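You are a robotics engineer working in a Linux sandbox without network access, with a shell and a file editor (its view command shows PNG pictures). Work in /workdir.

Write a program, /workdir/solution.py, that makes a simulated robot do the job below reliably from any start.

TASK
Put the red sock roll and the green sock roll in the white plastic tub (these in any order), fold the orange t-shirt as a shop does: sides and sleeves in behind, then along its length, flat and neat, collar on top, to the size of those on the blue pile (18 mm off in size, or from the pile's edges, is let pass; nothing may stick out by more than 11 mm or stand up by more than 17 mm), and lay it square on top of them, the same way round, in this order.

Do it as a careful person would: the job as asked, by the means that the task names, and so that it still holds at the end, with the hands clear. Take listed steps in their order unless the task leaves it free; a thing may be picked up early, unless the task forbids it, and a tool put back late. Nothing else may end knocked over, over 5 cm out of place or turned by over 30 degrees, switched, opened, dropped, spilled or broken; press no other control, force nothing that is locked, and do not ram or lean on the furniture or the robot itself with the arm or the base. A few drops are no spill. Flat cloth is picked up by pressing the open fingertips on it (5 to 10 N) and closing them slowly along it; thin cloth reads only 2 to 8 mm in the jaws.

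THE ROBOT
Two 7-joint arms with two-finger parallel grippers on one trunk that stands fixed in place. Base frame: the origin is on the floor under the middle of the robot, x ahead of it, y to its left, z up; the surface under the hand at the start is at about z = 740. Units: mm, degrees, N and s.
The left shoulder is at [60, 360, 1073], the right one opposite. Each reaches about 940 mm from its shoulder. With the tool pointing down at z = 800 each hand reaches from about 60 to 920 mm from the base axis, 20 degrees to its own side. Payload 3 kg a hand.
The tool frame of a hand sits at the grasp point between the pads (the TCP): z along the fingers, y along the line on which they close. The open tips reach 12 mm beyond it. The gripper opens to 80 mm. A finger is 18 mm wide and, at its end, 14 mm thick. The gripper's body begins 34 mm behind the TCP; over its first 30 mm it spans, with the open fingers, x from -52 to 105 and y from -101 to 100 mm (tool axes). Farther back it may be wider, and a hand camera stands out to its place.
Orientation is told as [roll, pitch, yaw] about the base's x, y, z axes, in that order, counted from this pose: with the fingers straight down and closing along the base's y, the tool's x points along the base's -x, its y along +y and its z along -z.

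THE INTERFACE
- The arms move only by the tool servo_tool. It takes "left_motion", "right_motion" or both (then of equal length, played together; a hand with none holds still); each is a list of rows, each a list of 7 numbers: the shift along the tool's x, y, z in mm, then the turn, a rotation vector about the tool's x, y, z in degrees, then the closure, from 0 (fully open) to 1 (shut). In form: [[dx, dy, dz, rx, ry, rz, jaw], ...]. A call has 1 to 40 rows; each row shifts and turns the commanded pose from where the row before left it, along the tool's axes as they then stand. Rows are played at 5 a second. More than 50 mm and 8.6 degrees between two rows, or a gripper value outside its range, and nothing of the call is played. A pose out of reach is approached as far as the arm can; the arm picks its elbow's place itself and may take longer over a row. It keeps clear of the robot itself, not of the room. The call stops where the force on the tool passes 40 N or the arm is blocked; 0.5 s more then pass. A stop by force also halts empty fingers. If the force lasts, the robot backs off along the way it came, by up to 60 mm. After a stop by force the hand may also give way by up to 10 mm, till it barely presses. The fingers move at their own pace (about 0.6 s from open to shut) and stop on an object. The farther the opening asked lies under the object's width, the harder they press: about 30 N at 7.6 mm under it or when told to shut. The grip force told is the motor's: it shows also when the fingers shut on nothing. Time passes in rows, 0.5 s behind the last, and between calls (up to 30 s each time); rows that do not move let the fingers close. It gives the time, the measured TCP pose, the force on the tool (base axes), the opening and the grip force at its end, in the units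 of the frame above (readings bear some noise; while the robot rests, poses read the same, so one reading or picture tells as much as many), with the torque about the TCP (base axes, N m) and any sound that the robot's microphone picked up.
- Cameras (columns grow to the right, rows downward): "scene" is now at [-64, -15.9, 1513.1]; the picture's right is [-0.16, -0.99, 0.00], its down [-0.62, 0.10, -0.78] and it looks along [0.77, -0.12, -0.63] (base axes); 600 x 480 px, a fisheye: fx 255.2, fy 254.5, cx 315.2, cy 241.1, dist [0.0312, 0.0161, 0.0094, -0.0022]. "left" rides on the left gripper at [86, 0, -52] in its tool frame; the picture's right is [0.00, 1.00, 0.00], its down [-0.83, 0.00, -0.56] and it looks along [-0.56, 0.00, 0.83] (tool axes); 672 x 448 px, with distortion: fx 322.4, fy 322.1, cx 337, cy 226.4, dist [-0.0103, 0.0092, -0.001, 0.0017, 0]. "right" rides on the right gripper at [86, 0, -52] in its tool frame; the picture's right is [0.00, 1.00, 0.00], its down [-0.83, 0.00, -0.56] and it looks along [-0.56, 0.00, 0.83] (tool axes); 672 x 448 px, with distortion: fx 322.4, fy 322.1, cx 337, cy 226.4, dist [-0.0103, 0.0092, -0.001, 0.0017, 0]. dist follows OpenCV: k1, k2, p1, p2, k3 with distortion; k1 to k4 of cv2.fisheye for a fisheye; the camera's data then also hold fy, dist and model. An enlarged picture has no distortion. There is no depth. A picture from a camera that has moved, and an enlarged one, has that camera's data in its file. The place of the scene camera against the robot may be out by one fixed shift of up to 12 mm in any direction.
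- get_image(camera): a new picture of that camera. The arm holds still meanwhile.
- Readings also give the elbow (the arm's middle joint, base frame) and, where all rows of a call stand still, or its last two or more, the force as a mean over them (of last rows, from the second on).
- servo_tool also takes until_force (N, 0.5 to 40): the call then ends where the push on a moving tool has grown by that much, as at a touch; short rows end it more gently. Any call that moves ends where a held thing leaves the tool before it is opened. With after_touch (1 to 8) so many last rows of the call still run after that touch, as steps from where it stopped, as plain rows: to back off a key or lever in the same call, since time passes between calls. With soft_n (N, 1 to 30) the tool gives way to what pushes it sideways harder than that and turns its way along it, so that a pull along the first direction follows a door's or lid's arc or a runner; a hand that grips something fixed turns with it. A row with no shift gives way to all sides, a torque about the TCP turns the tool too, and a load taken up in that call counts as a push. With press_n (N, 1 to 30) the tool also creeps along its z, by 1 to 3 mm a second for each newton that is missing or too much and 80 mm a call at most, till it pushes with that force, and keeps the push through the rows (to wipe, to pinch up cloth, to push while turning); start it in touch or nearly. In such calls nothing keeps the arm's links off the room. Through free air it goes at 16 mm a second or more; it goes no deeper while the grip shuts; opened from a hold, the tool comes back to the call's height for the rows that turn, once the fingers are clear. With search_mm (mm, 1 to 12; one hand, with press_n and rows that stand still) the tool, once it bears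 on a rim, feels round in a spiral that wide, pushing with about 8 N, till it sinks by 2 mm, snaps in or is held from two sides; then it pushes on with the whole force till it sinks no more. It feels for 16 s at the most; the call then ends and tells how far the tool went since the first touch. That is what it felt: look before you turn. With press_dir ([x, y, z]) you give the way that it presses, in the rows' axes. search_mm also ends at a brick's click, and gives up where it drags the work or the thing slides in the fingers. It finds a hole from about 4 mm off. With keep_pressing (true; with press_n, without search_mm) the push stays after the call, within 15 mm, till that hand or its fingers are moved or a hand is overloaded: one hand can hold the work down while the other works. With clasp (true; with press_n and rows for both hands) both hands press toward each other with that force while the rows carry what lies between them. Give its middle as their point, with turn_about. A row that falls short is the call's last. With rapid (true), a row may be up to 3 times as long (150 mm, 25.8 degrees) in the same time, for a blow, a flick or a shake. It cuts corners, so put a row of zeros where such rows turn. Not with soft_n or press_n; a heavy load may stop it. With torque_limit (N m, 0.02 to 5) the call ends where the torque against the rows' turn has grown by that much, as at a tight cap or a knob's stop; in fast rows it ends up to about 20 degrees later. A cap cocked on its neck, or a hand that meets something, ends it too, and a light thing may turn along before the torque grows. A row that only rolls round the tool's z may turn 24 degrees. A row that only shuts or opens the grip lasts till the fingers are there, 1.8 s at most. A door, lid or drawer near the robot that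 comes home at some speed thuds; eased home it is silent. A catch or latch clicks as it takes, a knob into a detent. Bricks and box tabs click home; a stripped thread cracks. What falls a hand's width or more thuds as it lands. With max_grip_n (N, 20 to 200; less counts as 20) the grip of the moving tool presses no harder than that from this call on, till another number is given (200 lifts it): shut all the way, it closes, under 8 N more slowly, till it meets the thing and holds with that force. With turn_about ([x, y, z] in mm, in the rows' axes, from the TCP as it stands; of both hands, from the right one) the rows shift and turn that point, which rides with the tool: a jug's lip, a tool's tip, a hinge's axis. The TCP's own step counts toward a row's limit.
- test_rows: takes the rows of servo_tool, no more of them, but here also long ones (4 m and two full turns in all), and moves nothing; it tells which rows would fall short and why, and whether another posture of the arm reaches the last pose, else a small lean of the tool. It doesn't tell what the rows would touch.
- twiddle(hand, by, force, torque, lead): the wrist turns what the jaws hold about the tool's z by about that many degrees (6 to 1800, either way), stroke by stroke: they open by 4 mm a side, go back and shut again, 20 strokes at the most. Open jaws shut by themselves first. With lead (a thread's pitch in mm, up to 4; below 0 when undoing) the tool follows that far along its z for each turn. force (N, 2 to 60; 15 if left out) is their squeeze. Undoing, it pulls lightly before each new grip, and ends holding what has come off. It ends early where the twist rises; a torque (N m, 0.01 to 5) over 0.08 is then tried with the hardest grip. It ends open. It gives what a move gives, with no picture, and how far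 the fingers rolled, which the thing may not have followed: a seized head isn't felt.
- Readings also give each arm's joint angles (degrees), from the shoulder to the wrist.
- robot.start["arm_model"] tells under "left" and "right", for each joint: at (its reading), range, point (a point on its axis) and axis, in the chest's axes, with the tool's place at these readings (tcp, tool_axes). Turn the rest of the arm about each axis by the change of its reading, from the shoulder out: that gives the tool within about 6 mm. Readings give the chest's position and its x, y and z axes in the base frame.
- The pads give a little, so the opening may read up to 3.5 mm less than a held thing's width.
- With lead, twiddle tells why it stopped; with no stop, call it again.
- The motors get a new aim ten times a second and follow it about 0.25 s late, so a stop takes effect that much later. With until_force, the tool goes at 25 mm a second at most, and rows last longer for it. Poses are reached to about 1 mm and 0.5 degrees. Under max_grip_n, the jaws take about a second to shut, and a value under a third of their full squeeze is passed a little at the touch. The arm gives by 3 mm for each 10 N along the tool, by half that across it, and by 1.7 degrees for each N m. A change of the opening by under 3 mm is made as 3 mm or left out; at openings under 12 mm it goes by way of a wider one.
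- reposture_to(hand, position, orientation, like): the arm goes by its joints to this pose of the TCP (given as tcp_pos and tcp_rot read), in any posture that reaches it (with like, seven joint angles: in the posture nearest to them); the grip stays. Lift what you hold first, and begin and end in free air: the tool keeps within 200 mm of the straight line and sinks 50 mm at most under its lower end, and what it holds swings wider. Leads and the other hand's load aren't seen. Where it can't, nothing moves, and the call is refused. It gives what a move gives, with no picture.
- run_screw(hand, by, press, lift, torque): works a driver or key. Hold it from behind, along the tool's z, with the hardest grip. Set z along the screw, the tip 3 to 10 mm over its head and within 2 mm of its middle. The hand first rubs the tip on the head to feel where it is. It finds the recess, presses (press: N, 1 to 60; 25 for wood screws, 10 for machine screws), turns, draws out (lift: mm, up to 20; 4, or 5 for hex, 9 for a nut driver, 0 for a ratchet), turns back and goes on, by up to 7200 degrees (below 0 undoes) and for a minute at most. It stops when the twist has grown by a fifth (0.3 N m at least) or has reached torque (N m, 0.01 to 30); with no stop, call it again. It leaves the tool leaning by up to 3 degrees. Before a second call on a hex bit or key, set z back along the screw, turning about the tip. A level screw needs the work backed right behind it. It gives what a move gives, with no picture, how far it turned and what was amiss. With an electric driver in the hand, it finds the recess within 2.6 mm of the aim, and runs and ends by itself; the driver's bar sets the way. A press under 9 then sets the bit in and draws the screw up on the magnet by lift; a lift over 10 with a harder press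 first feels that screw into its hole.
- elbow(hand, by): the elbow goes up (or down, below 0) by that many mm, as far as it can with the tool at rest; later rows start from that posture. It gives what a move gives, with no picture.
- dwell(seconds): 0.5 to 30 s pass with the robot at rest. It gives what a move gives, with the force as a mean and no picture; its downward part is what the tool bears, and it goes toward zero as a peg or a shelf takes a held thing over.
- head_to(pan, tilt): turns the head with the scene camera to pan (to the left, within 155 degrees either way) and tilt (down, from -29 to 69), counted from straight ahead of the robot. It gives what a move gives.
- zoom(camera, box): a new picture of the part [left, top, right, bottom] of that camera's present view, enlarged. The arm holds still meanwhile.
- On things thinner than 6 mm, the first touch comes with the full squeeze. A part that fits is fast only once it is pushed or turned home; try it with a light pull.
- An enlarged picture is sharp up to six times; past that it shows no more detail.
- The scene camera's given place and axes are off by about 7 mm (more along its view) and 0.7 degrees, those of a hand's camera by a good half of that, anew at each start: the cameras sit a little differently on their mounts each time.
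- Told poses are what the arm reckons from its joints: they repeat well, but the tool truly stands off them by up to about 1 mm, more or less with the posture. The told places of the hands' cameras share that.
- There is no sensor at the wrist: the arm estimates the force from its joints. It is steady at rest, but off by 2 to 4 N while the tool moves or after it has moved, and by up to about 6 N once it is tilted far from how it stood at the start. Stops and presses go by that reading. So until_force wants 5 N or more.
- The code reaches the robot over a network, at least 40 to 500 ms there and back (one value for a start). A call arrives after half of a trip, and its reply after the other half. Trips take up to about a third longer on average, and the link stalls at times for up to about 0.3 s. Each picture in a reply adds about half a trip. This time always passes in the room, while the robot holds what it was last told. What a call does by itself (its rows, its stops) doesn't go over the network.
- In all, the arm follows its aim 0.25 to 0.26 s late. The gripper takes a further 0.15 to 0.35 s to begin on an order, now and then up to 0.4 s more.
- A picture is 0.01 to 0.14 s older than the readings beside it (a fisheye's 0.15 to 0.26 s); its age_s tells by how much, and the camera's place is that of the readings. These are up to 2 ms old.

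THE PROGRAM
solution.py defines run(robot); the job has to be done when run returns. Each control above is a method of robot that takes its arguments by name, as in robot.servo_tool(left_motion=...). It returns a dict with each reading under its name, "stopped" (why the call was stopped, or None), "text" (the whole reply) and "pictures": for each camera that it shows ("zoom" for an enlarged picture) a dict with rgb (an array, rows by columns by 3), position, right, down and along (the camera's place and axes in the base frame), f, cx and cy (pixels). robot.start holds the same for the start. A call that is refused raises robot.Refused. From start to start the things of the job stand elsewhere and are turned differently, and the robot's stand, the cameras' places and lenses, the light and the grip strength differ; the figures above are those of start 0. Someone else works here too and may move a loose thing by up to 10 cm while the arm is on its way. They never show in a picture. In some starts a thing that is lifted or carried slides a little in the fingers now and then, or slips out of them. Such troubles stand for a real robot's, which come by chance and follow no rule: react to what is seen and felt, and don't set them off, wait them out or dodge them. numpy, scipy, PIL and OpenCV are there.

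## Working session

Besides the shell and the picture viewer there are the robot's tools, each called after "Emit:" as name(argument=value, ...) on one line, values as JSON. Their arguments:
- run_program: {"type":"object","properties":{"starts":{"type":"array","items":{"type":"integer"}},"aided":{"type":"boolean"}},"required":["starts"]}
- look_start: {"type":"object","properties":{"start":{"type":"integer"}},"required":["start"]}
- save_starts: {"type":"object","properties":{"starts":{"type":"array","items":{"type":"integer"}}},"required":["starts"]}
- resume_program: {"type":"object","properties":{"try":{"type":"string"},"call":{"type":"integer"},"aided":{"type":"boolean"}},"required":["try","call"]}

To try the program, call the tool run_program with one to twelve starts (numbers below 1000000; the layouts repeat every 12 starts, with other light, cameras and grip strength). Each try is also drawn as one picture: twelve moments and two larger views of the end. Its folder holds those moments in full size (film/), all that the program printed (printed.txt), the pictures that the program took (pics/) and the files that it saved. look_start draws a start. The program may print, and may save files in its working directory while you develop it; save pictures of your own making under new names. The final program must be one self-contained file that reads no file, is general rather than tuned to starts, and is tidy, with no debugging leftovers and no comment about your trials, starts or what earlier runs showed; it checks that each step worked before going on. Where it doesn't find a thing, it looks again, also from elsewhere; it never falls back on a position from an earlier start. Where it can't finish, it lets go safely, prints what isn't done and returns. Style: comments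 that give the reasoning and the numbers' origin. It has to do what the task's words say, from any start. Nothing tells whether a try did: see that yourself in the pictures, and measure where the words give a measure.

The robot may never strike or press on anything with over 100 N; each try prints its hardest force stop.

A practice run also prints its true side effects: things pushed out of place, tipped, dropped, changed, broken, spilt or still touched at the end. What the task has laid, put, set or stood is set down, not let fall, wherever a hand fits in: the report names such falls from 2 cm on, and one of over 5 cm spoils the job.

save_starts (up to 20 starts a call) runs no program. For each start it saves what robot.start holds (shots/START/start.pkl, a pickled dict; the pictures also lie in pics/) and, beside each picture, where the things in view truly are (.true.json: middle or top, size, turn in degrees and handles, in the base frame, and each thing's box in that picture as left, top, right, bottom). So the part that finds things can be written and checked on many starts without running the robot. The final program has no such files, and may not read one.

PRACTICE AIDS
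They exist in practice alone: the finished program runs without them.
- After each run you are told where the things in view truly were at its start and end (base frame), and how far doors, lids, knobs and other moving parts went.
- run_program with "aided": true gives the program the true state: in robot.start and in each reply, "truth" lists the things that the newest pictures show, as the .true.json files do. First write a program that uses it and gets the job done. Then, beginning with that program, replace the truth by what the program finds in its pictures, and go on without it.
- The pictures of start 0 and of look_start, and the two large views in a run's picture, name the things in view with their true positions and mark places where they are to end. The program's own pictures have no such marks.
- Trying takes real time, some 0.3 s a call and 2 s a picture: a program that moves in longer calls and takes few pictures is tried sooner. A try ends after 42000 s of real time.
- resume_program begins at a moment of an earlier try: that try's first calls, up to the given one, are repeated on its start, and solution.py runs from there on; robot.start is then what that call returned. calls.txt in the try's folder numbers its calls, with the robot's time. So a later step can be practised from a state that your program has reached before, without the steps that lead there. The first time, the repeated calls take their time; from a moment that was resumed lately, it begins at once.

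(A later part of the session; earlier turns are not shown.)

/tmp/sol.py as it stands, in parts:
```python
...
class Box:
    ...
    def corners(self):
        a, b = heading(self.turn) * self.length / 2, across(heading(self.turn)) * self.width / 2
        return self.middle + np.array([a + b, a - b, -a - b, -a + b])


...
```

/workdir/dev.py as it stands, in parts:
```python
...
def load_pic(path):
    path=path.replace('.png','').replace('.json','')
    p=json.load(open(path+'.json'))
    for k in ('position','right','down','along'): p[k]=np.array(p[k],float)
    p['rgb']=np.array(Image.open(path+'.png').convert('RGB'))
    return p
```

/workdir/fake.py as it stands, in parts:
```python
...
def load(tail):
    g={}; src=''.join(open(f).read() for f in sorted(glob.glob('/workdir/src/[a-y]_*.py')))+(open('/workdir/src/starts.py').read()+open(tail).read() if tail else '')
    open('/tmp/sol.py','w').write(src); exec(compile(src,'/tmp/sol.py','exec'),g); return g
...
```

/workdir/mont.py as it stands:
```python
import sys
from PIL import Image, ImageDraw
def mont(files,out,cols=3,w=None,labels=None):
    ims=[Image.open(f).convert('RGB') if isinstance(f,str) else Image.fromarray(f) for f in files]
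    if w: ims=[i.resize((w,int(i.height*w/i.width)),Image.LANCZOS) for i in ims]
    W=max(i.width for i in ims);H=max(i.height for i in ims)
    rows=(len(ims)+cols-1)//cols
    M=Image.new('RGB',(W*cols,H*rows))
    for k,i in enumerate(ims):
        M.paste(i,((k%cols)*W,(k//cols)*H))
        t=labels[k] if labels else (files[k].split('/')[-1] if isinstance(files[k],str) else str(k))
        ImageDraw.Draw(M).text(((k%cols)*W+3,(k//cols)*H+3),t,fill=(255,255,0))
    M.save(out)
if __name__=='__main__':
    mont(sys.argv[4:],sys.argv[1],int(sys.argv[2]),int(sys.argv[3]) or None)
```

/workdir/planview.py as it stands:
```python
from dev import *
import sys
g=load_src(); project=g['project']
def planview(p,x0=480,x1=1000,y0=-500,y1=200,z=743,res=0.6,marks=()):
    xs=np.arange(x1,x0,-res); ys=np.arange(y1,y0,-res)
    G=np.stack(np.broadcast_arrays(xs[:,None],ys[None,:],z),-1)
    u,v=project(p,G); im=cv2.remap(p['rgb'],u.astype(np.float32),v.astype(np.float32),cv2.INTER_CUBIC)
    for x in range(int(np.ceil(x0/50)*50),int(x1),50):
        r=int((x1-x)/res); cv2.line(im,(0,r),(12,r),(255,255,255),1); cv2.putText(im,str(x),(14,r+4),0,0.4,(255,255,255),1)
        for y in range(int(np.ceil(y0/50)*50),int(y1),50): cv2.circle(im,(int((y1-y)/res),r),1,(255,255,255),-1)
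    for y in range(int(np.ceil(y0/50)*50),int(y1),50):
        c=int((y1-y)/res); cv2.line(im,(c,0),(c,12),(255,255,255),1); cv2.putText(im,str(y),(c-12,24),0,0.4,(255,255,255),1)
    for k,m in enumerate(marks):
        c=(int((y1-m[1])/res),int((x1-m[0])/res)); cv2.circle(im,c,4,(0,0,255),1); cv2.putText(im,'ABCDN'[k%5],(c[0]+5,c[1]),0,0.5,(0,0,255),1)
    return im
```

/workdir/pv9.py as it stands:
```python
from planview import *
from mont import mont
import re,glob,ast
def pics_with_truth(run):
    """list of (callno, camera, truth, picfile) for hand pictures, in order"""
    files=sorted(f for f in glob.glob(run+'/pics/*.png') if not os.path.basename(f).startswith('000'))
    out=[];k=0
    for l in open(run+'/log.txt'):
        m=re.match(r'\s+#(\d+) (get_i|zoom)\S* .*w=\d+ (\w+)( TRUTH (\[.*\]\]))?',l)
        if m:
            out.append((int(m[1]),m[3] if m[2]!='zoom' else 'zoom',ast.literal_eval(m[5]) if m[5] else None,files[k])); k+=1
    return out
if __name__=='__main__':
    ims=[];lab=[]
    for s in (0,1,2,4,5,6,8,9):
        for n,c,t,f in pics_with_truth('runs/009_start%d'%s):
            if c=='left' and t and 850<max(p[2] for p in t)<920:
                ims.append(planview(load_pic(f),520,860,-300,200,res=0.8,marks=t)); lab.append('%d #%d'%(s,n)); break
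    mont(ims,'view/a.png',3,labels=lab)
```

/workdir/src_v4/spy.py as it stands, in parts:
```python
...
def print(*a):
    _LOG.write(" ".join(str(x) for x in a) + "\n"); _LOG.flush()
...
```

```bash
cd /workdir; cat > /tmp/v.py <<'E'
import sys; sys.path.insert(0,'/workdir')
from pv9 import *
import json
ims=[]
for s,f in ((1,'020_right'),(0,'020_right')):
    p=load_pic('runs/012_start%d/pics/%s'%(s,f))
    st=[json.loads(l) for l in open('runs/012_start%d/state.jsonl'%s)][30]
    e=np.array(st['errors']['right']); 
    R=np.stack([p['right'],p['down'],p['along']],1)@np.linalg.inv(np.array([[0,1,0],[-.829,0,-.559],[-.559,0,.829]]).T)
    p=g['remounted'](dict(p,tool=R),e)
    t=[x for x in json.load(open('shots/%d/pics/000_scene.true.json'%s))['things'] if 'blue' in x['name']]
    c=t[0]['centre']
    im=planview(p,c[0]-160,c[0]+160,c[1]-150,c[1]+150,z=778,res=0.4)
    for x in t:
        b=g['Box'](x['centre'][:2],x['yaw'],*x['size'][:2],0).corners()
        P=np.c_[(c[1]+150-b[:,1])/0.4,(c[0]+160-b[:,0])/0.4].astype(np.int32); cv2.polylines(im,[P],True,(255,0,0) if x['centre'][2]>765 else (255,255,0),1)
    ims.append(im); print(t, st['boxes']['pile'])
mont(ims,'view/a.png',2)
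E
python3 /tmp/v.py
```

```text
[{'name': 'folded blue t-shirt', 'centre': [685.0, -374.0, 771.0], 'size': [215.0, 244.0, 21.0], 'yaw': -83.0, 'tilt': 0, 'foot_top_z': [761.0, 781.0], 'box': [415, 248, 472, 292]}, {'name': 'folded blue t-shirt', 'centre': [692.0, -378.0, 750.0], 'size': [215.0, 244.0, 21.0], 'yaw': -86.0, 'tilt': 0, 'foot_top_z': [740.0, 761.0], 'box': [415, 254, 470, 294]}] [[682.4844360351562, -374.6601867675781], 7.539444923400879, 230.89657592773438, 206.68856811523438, 781.0]
[{'name': 'folded blue t-shirt', 'centre': [698.0, -389.0, 771.0], 'size': [215.0, 244.0, 21.0], 'yaw': -75.0, 'tilt': 0, 'foot_top_z': [761.0, 781.0], 'box': [343, 239, 405, 281]}, {'name': 'folded blue t-shirt', 'centre': [705.0, -393.0, 750.0], 'size': [215.0, 244.0, 21.0], 'yaw': -77.0, 'tilt': 0, 'foot_top_z': [740.0, 761.0], 'box': [344, 253, 404, 282]}] [[694.484619140625, -391.02691650390625], 15.255118370056152, 232.12240600585938, 207.65249633789062, 781.0]
```

View /workdir/view/a.png

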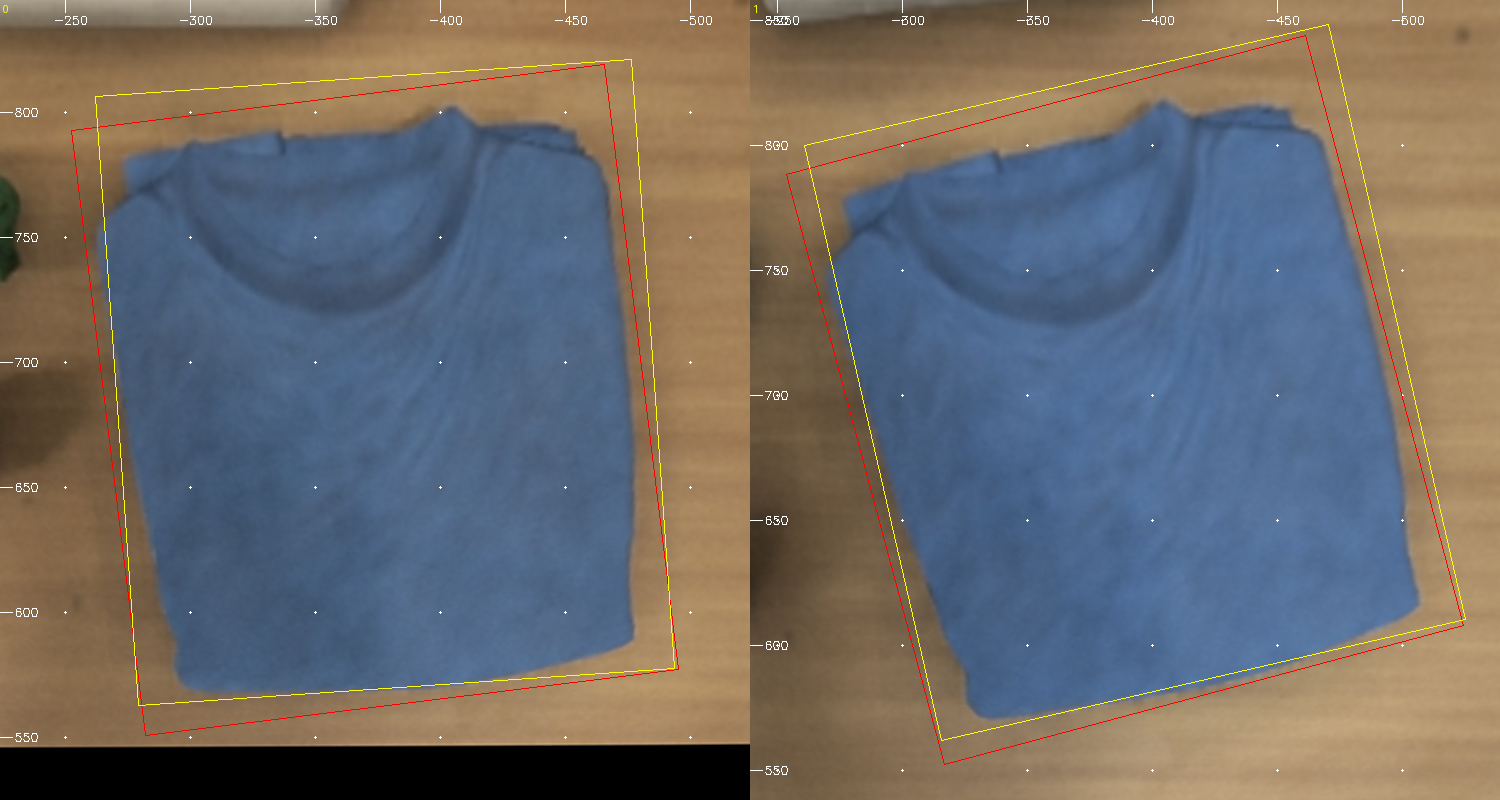

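```bash
cd /workdir; for s in 0 1 2 3 4 5 6 7 8 9 10 11; do echo == $s $(tail -3 runs/011_start$s/log.txt | grep -o "t=[0-9.]*.*w=[0-9]*" | tail -1 | cut -c1-30); grep -vE "^  #" runs/011_start$s/log.txt | cut -c1-170; done
```

```text
== 0 t=260.0(+0.0) w=4365
variant 0 s 25.0
basket [787.8 361. ] -9.071495056152344 lane 134.0
sleeve [[635.9 -92.1] 43.7 m1.3] [[543.4 235.8] -12.1 m4.8]
spread [[743.  -95.5] 74.1 m1.1] [[ 725.1 -159. ] 69.9 m3.4] 367.152 0.084
TROUBLE the left hand cannot pinch at [778. 324.]
TROUBLE the basket was not found
== 1 t=263.5(+0.0) w=4335
variant 1 s 25.0
basket [778.4 322.2] -4.398712158203125 lane 134.0
sleeve [[613.2 -96.8] 40.8 m1.5] [[916.6 320.7] -86.8 m4.6]
spread [[751.2 -99.3] 83.6 m1.0] [[ 751.4 -154. ] 79.8 m1.0] 378.081 0.078
TROUBLE the left hand cannot pinch at [720. 330.]
TROUBLE the basket was not found
== 2 t=296.0(+1.9) w=5686
variant 2 r 25.0
basket [1049.5  210.8] 0.0 lane 125.0
sleeve [[616.6 -94.4] 39.5 m1.0] [[549.9 238.8] -16.9 m4.5]
spread [[ 742.3 -117.9] 84.7 m0.9] [[ 714.6 -133.3] 74.3 m1.4] 423.796 0.075
near fold [[ 687.1 -129.9] 89.9 m1.6] [-105.1 -109.3] [183.1 168.2] 0.082
strip [694.7 112.9] -88.781 490.964 253.092 [ -94.  -109.7] [121.6 122.9] [215.6 232.5] -0.025
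TROUBLE a move was cut short: stopped in row 4 (left hand): the arm was blocked (arm near the other arm); the commanded pose is now the measured one
TROUBLE a move was cut short: stopped in row 4 (left hand): the arm was blocked (arm near the other arm); the commanded pose is now the measured one
== 3 t=327.3(+0.0) w=5968
variant 3 s 12.0
basket [1048.7  299.2] 0.0 lane 134.0
sleeve [[607.8 -88.2] 38.4 m1.8] [[545.5 243.2] -17.1 m5.0]
spread [[ 739.7 -112.3] 83.4 m0.9] [[ 722.9 -119.8] 76.7 m0.8] 426.857 0.076
near fold [[ 645.3 -124.2] 87.4 m1.0] [-100.4 -126.8] [174.9 164.3] 0.086
strip [680.7 120. ] -88.172 495.004 262.846 [-118.7 -102.8] [124.5 123.6] [243.2 226.5] -0.84
TROUBLE the sides are not folded as they should be
TROUBLE the basket was not found
== 4 t=285.6(+0.0) w=5803
variant 4 s 12.0
basket [1049.5  230.5] -1.6365814208984375 lane 134.0
sleeve [[612.  -99.1] 40.5 m1.5] [[541.2 228.6] -16.1 m5.1]
spread [[ 743.6 -112.7] 85.5 m1.2] [[ 719.2 -127.3] 77.0 m1.3] 422.273 0.082
near fold [[ 645.5 -123.7] 86.4 m1.2] [ -90.8 -131.3] [177.8 162.1] 0.087
strip [679.3 121.6] -89.599 491.547 274.472 [-134.5 -127.1] [127.7 125.4] [262.2 252.5] -0.077
TROUBLE the sides are not folded as they should be
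back {'basket': (array([724.1, 254.5]), -11.082565307617188), 'pile': (array([ 674.8, -483.6]), -4.830413818359375), 'tub': (array([ 946.4, -405.1]), 83.9909896850586), '
== 5 t=298.3(+0.0) w=5838
variant 5 r 12.0
basket [1050.   232.5] -0.66619873046875 lane 134.0
sleeve [[629.2 -97.6] 42.1 m1.3] [[548.8 221.8] -13.4 m4.4]
spread [[ 733.7 -114.8] 81.4 m1.1] [[ 709.9 -122.4] 73.6 m0.8] 426.483 0.062
near fold [[ 687.  -120.2] 90.2 m1.2] [ -94.2 -114.3] [182.7 169.6] 0.078
strip [675.9 120.5] -86.657 492.282 259.858 [-131.1  -66.1] [122.9 123.1] [254.  189.2] 0.518
TROUBLE the sides are not folded as they should be
TROUBLE the basket was not found
== 6 t=323.3(+0.0) w=6251
variant 6 s 38.0
basket [753.1 580.6] 14.588918685913086 lane 165.75
sleeve [[702.1 -80.2] 60.6 m5.1] [[522.1 192.4] 7.0 m5.6]
opening the shirt: the right hand cannot pinch at [812. -96.]
sleeve [[638.2 -28.4] 44.3 m1.8] [[537.7 273.2] -7.5 m4.8]
spread [[757.8 -80.8] 88.8 m0.9] [[ 825.9 -104.7] 58.6 m6.1] 510.372 0.056
TROUBLE the shirt does not lie open
back {'basket': (array([704. , 519.5]), 10.619654655456543), 'pile': (array([ 696.2, -219. ]), 0.0), 'tub': (array([ 934.5, -175.9]), -82.56859254837036), 'red sock roll'
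== 7 t=259.4(+0.0) w=5656
variant 7 s 38.0
basket [1045.8  300. ] 0.0 lane 134.0
sleeve [[619.7 -87.5] 39.6 m1.0] [[552.2 241.8] -16.4 m4.4]
spread [[ 744.  -108.9] 84.0 m1.4] [[ 713.2 -120.6] 74.4 m1.8] 425.036 0.084
near fold [[ 644.9 -121.7] 85.4 m1.1] [-104.6  -85. ] [177.7 162.1] 0.083
TROUBLE a pinch caught no cloth
== 8 t=246.1(+0.0) w=6117
variant 8 r 38.0
basket [1049.5  412.5] 0.0 lane 134.0
sleeve [[1034.4 -293.8] 79.8 m6.7] [[810.5 726.4] 243.3 m6.0]
sleeve [[667.9  11.9] -6.8 m5.5] [[711.8 150.9] -23.5 m4.6]
sleeve [[ 581.  -111.4] 17.6 m4.6] [[639.1 220.7] -37.6 m1.3]
TROUBLE the shirt could not be opened out
== 9 t=420.4(+0.0) w=6545
variant 9 s 25.0
basket [1047.2  329.2] 0.0 lane 134.0
sleeve [[610.1 -93.3] 39.9 m2.0] [[547.4 233.7] -17.7 m5.1]
spread [[ 750.7 -112. ] 86.0 m1.2] [[ 726.4 -126.3] 77.1 m1.2] 423.587 0.073
near fold [[ 652.9 -123. ] 88.1 m1.3] [-102.3 -117.4] [180.3 165.7] 0.081
strip [691.5 122.8] -88.935 489.384 279.37 [-140.1 -126.9] [134.6 135.6] [274.7 262.5] -0.083
TROUBLE the sides are not folded as they should be
TROUBLE the basket was not found
== 10 t=390.6(+0.0) w=6918
variant 10 s 25.0
basket [1050.4  448.1] 0.3350592255592346 lane 134.0
sleeve [[556.2 -17.4] 23.3 m3.9] [[567.1 227.1] -29.2 m4.5]
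sleeve [[ 759.6 -171.8] 55.3 m3.3] [[863.4 203.7] -85.8 m4.2]
spread [[982.1 370.1] 112.2 m6.8] [[ 840.5 -135.6] 87.0 m6.4] 111.715 -0.004
TROUBLE the shirt does not lie open
TROUBLE the basket was not found
== 11 t=289.9(+0.0) w=5770
variant 11 r 25.0
basket [1049.5  204.8] 0.0 lane 125.0
sleeve [[634.7 -94.3] 44.5 m1.5] [[537.5 231.8] -11.3 m4.9]
spread [[ 739.8 -102.3] 70.9 m1.1] [[ 724.8 -114.5] 65.1 m2.0] 418.809 0.099
near fold [[ 678.4 -133.7] 88.6 m1.2] [-128.4  -78.4] [184.8 186.1] 0.089
TROUBLE the near side is not folded as it should be
back {'basket': (array([726.5, 214.6]), -3.5447616577148438), 'pile': (array([ 677.6, -510.3]), 0.9877604842185974), 'tub': (array([ 939.6, -437.1]), -83.51692628860474),
```

```bash
cd /workdir; cut -c1-200 runs/011_start2/log.txt | sed -n 18,140p | sed -E 's/ F\[[^]]*\]//g; s/TRUTH.*top/top/' | cut -c1-150
```

```text
  #17 servo t=32.9(+2.4) w=103 3r  R[ 667 -329 1114][  0 -14   0] w80.0 
  #18 get_i t=32.9(+0.0) w=105 right
  #19 servo t=34.7(+1.8) w=111 3r  R[ 671 -330 1115][0 6 0] w80.0 
  #20 get_i t=34.7(+0.0) w=113 right
  #21 servo t=37.9(+3.2) w=121 10r  R[ 637 -279  877][ 0 12 76] w80.0 
  #22 get_i t=37.9(+0.0) w=124 right
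  #23 servo t=40.0(+2.1) w=129 2r  R[ 625 -320  816][ 0 26 76] w76.0 
  #24 servo t=42.8(+2.8) w=137 5r until_force R[ 625 -320  765][ 0 26 76] w76.0 
  #25 servo t=45.2(+2.4) w=147 1r  R[ 625 -319  766][ 0 26 76] w31.6 
  #26 servo t=46.8(+1.6) w=156 4r  R[ 625 -320  865][ 0 26 76] w30.6 
  #27 servo t=50.5(+3.7) w=174 13r  R[ 812 -444 1061][  0  25 173] w30.6 
  #28 get_i t=50.5(+0.0) w=178 right
  #29 servo t=53.3(+2.8) w=193 8r  R[ 916 -490  818][   0   26 -175] w30.6 
  #30 servo t=55.7(+2.4) w=204 6r until_force R[ 915 -493  778][   0   30 -175] w30.6 
  #31 servo t=57.1(+1.4) w=211 1r  R[ 914 -493  778][   1   30 -175] w59.6 
  #32 servo t=58.8(+1.7) w=216 4r  R[ 915 -493  866][   1   30 -175] w59.6 
  #33 servo t=60.8(+2.0) w=223 5r  R[ 812 -441 1061][  0  25 174] w80.0 
  #34 get_i t=60.8(+0.0) w=227 right
  #35 servo t=66.5(+5.7) w=241 22r  R[ 671 -331 1116][0 6 0] w80.0 
  #36 get_i t=66.5(+0.0) w=245 right
  #37 servo t=69.9(+3.4) w=253 11r  R[ 751 -296  877][ 0 12 87] w80.0 
  #38 get_i t=69.9(+0.0) w=256 right
  #39 servo t=72.0(+2.1) w=261 2r  R[ 748 -338  816][ 0 26 86] w76.0 
  #40 servo t=74.8(+2.8) w=270 6r until_force R[ 748 -337  765][ 0 26 86] w76.0 
  #41 servo t=76.5(+1.7) w=276 1r  R[ 748 -338  766][ 0 26 86] w34.0 
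  #42 servo t=78.0(+1.5) w=284 4r  R[ 748 -338  866][ 0 26 86] w30.8 
  #43 servo t=81.7(+3.7) w=303 11r  R[ 812 -442 1060][  0  25 173] w30.8 
  #44 get_i t=81.7(+0.0) w=306 right
  #45 servo t=85.1(+3.4) w=320 7r  R[ 909 -424  819][   0   26 -175] w30.8 
  #46 servo t=87.8(+2.7) w=332 6r until_force R[ 910 -423  772][   0   26 -176] w30.8 
  #47 servo t=89.2(+1.4) w=338 1r  R[ 910 -424  772][   0   26 -176] w59.6 
  #48 servo t=90.7(+1.5) w=344 4r  R[ 910 -423  865][   0   26 -176] w59.8 
  #49 servo t=92.6(+1.9) w=351 5r  R[ 811 -442 1062][  0  25 174] w79.8 
  #50 get_i t=92.6(+0.0) w=353 right
  #51 servo t=94.8(+2.2) w=359 4r  L[ 672  199 1115][0 6 0] w80.0 
  #52 get_i t=94.8(+0.0) w=361 left
  #53 servo t=106.5(+11.7) w=906 26r  L[701 190 805][0 0 2] w6.6 R[ 500 -541 1043][0 0 0] w79.8 
  #54 servo t=114.7(+8.2) w=1671 34r  L[660   6 872][0 0 0] w48.4 
  #55 servo t=117.7(+3.0) w=1702 7r  L[ 671  198 1115][0 6 0] w80.0 
  #56 get_i t=117.7(+0.0) w=1705 left top 801 open 0.24
  #57 servo t=121.1(+3.4) w=1715 7r  L[528 192 867][  0 -18   2] w80.0 
  #58 servo t=122.8(+1.7) w=1722 5r  L[528 190 790][  0 -18   3] w80.0 
  #59 servo t=126.2(+3.4) w=1737 20r  L[732 219 790][  0 -18   1] w80.0 stopped in row 14 (left hand): the force on the tool passed its limit at 40 N 
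  #60 servo t=128.6(+2.4) w=1744 8r  L[ 666  239 1114][  0 -14   0] w80.0 
  #61 get_i t=128.6(+0.0) w=1747 left top 801 open 0.24
  #62 servo t=131.1(+2.5) w=1755 6r  L[728 202 867][  0 -18   1] w80.0 
  #63 servo t=132.9(+1.8) w=1761 5r  L[729 202 789][  0 -18   1] w80.0 
  #64 servo t=134.6(+1.7) w=1767 10r  L[781 213 789][  0 -18   0] w80.0 stopped in row 6 (left hand): the force on the tool passed its limit at 45 N (
  #65 servo t=137.0(+2.4) w=1774 8r  L[ 666  240 1114][  0 -14   0] w80.0 
  #66 get_i t=137.0(+0.0) w=1777 left top 801 open 0.24
  #67 servo t=139.4(+2.4) w=1784 6r  L[762 206 867][  0 -18   1] w80.0 
  #68 servo t=141.2(+1.8) w=1790 5r  L[765 205 790][  0 -18   0] w80.0 
  #69 servo t=143.7(+2.5) w=1800 9r  L[876 241 788][  0 -18   0] w80.0 
  #70 servo t=146.4(+2.7) w=1809 9r  L[ 665  241 1115][  0 -14   0] w80.0 
  #71 get_i t=146.4(+0.0) w=1811 left top 801 open 0.24
  #72 servo t=148.3(+1.9) w=1817 3r  L[ 672  250 1115][ 0 10  0] w80.0 
  #73 get_i t=148.3(+0.0) w=1819 left top 801 open 0.24
basket [1049.5  210.8] 0.0 lane 125.0
  #74 servo t=151.5(+3.2) w=1828 10r  R[ 672 -120 1115][ 0 10  0] w79.8 
  #75 get_i t=151.5(+0.0) w=1830 right top 801 open 0.24
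  #76 servo t=156.2(+4.7) w=1868 17r  R[ 666 -182  760][  0   0 104] w45.8 
  #77 servo t=160.8(+4.6) w=2091 8r press_n R[ 667 -182  755][  0   0 103] w4.4 
  #78 servo t=169.2(+8.4) w=2431 38r  L[ 501  540 1043][0 0 0] w80.0 R[ 600 -211 1008][ 0  0 55] w4.2 
  #79 servo t=171.9(+2.7) w=2560 10r  L[ 672  151 1114][ 0 10  0] w80.0 
  #80 get_i t=171.9(+0.0) w=2573 left top 1013 open 0.27
  #81 servo t=176.9(+5.0) w=2763 18r  L[641 122 760][   0    0 -111] w45.0 
  #82 servo t=180.9(+4.0) w=2996 8r press_n L[641 122 755][   1    0 -111] w4.8 
  #83 servo t=183.8(+2.9) w=3114 10r  L[ 721  258 1169][  0   0 -85] w4.8 R[ 720 -180 1172][ 0  0 85] w4.2 
  #84 servo t=186.3(+2.5) w=3187 9r until_force L[ 720  300 1172][  0   0 -85] w4.8 R[ 720 -219 1172][ 0  0 85] w4.2 
  #85 servo t=192.6(+6.3) w=3368 23r  L[859 289 828][  3  -1 -85] w4.8 R[ 831 -160  872][-1  0 85] w48.0 
  #86 servo t=195.8(+3.2) w=3469 11r  R[ 671  -32 1116][ 0 10  0] w80.0 
  #87 get_i t=195.8(+0.0) w=3479 right top 830 open 0.59
sleeve [[616.6 -94.4] 39.5 m1.0] [[549.9 238.8] -16.9 m4.5]
  #88 servo t=199.2(+3.4) w=3580 11r  R[578  26 760][ 0  0 40] w40.0 
  #89 servo t=202.0(+2.8) w=3668 8r press_n R[579  26 754][ 0  0 40] w3.6 
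  #90 servo t=205.3(+3.3) w=3765 12r  L[ 619  329 1221][  0   0 -85] w4.8 R[ 622  -80 1157][ 0  0 85] w3.4 
  #91 servo t=206.5(+1.2) w=3805 2r until_force L[ 620  337 1222][  0   0 -85] w4.8 R[ 620  -87 1162][ 0  0 85] w3.4 
  #92 servo t=213.6(+7.1) w=4107 26r  L[880 336 881][  8  -1 -85] w47.6 R[830 -88 867][-6 -3 85] w48.4 
  #93 servo t=217.0(+3.4) w=4120 13r  L[ 670  106 1115][ 0 10  0] w77.6 R[ 500 -539 1043][0 0 0] w77.6 
  #94 get_i t=217.0(+0.0) w=4123 left top 776 open 0.73
  #95 zoom t=217.0(+0.0) w=4127 scene top 776 open 0.73
spread [[ 742.3 -117.9] 84.7 m0.9] [[ 714.6 -133.3] 74.3 m1.4] 423.796 0.075
  #96 servo t=222.1(+5.1) w=4153 17r  L[730 351 759][   0    0 -104] w39.8 R[630 -60 760][ 0  0 77] w39.6 
  #97 servo t=229.2(+7.1) w=4446 8r press_n L[731 350 755][   0    0 -104] w4.0 R[631 -60 754][ 0  0 77] w4.0 
  #98 servo t=236.6(+7.4) w=4733 32r  L[ 896  338 1128][ 24  -1 -90] w4.0 R[ 894  -89 1127][-35 -10  93] w3.6 
  #99 servo t=243.0(+6.4) w=4918 26r  L[582 338 865][  0   0 -90] w16.0 R[583 -87 864][ 0  0 90] w15.6 
  #100 servo t=246.2(+3.2) w=4928 11r  L[ 672  103 1114][ 0 10  0] w80.0 R[ 501 -541 1040][0 0 0] w79.6 
  #101 get_i t=246.2(+0.0) w=4930 left top 773 open 0.77
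  #102 zoom t=246.2(+0.0) w=4932 scene top 773 open 0.77
near fold [[ 687.1 -129.9] 89.9 m1.6] [-105.1 -109.3] [183.1 168.2] 0.082
  #103 servo t=251.2(+5.0) w=4958 17r  L[798 352 764][  6  -8 -90] w39.8 R[804 -83 762][ 0 -8 91] w39.6 
  #104 servo t=254.0(+2.8) w=5055 8r press_n L[800 350 756][  6  -8 -90] w0.0 R[805 -81 755][ 0 -8 91] w3.6 
  #105 servo t=255.8(+1.8) w=5161 2r  L[798 349 760][  6  -8 -90] w46.0 
  #106 servo t=261.1(+5.3) w=5386 10r press_n L[800 349 756][  6  -8 -90] w3.2 
  #107 servo t=267.3(+6.2) w=5584 24r  L[803 348 864][  8   0 -90] w16.2 R[807 -80 863][-8  0 90] w15.6 
  #108 servo t=270.7(+3.4) w=5594 13r  L[ 674  104 1116][ 0 10  0] w80.0 R[ 500 -541 1042][0 0 0] w79.6 
  #109 get_i t=270.7(+0.0) w=5595 left top 772 open 0.61
  #110 zoom t=270.7(+0.0) w=5598 scene top 772 open 0.61
strip [694.7 112.9] -88.781 490.964 253.092 [ -94.  -109.7] [121.6 122.9] [215.6 232.5] -0.025
  #111 servo t=273.1(+2.4) w=5603 4r  R[ 672 -526 1116][0 6 0] w79.6 
  #112 get_i t=273.1(+0.0) w=5604 right top 772 open 0.61
  #113 servo t=276.3(+3.2) w=5613 10r  R[ 655 -659  866][  0 -15  80] w79.6 
  #114 servo t=278.3(+2.0) w=5620 6r  R[ 656 -660  762][  0 -15  79] w79.6 
  #115 servo t=282.2(+3.9) w=5637 16r  R[ 659 -387  762][  0 -15  86] w79.6 
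  #116 servo t=285.8(+3.6) w=5648 14r  R[ 672 -261 1115][0 6 0] w79.6 
  #117 get_i t=285.8(+0.0) w=5649 right top 772 open 0.61
  #118 servo t=292.1(+6.3) w=5670 22r  L[804 225 927][   0    0 -179] w39.0 R[589 -39 927][  0 -20   1] w40.2 
  #119 servo t=294.1(+2.0) w=5678 8r  L[803 171 882][   0    0 -179] w39.0 R[599  34 884][  0 -20   1] w40.2 stopped in row 4 (left hand): the arm was
TROUBLE a move was cut short: stopped in row 4 (left hand): the arm was blocked (arm near the other arm); the commanded pose is now the measured one
  #120 zoom t=294.1(+0.0) w=5681 scene top 772 open 0.61
  #121 servo t=296.0(+1.9) w=5686 23r  L[814 174 884][   0    0 -164] w47.0 stopped in row 4 (left hand): the arm was blocked (arm near the other arm)
TROUBLE a move was cut short: stopped in row 4 (left hand): the arm was blocked (arm near the other arm); the commanded pose is now the measured one
```

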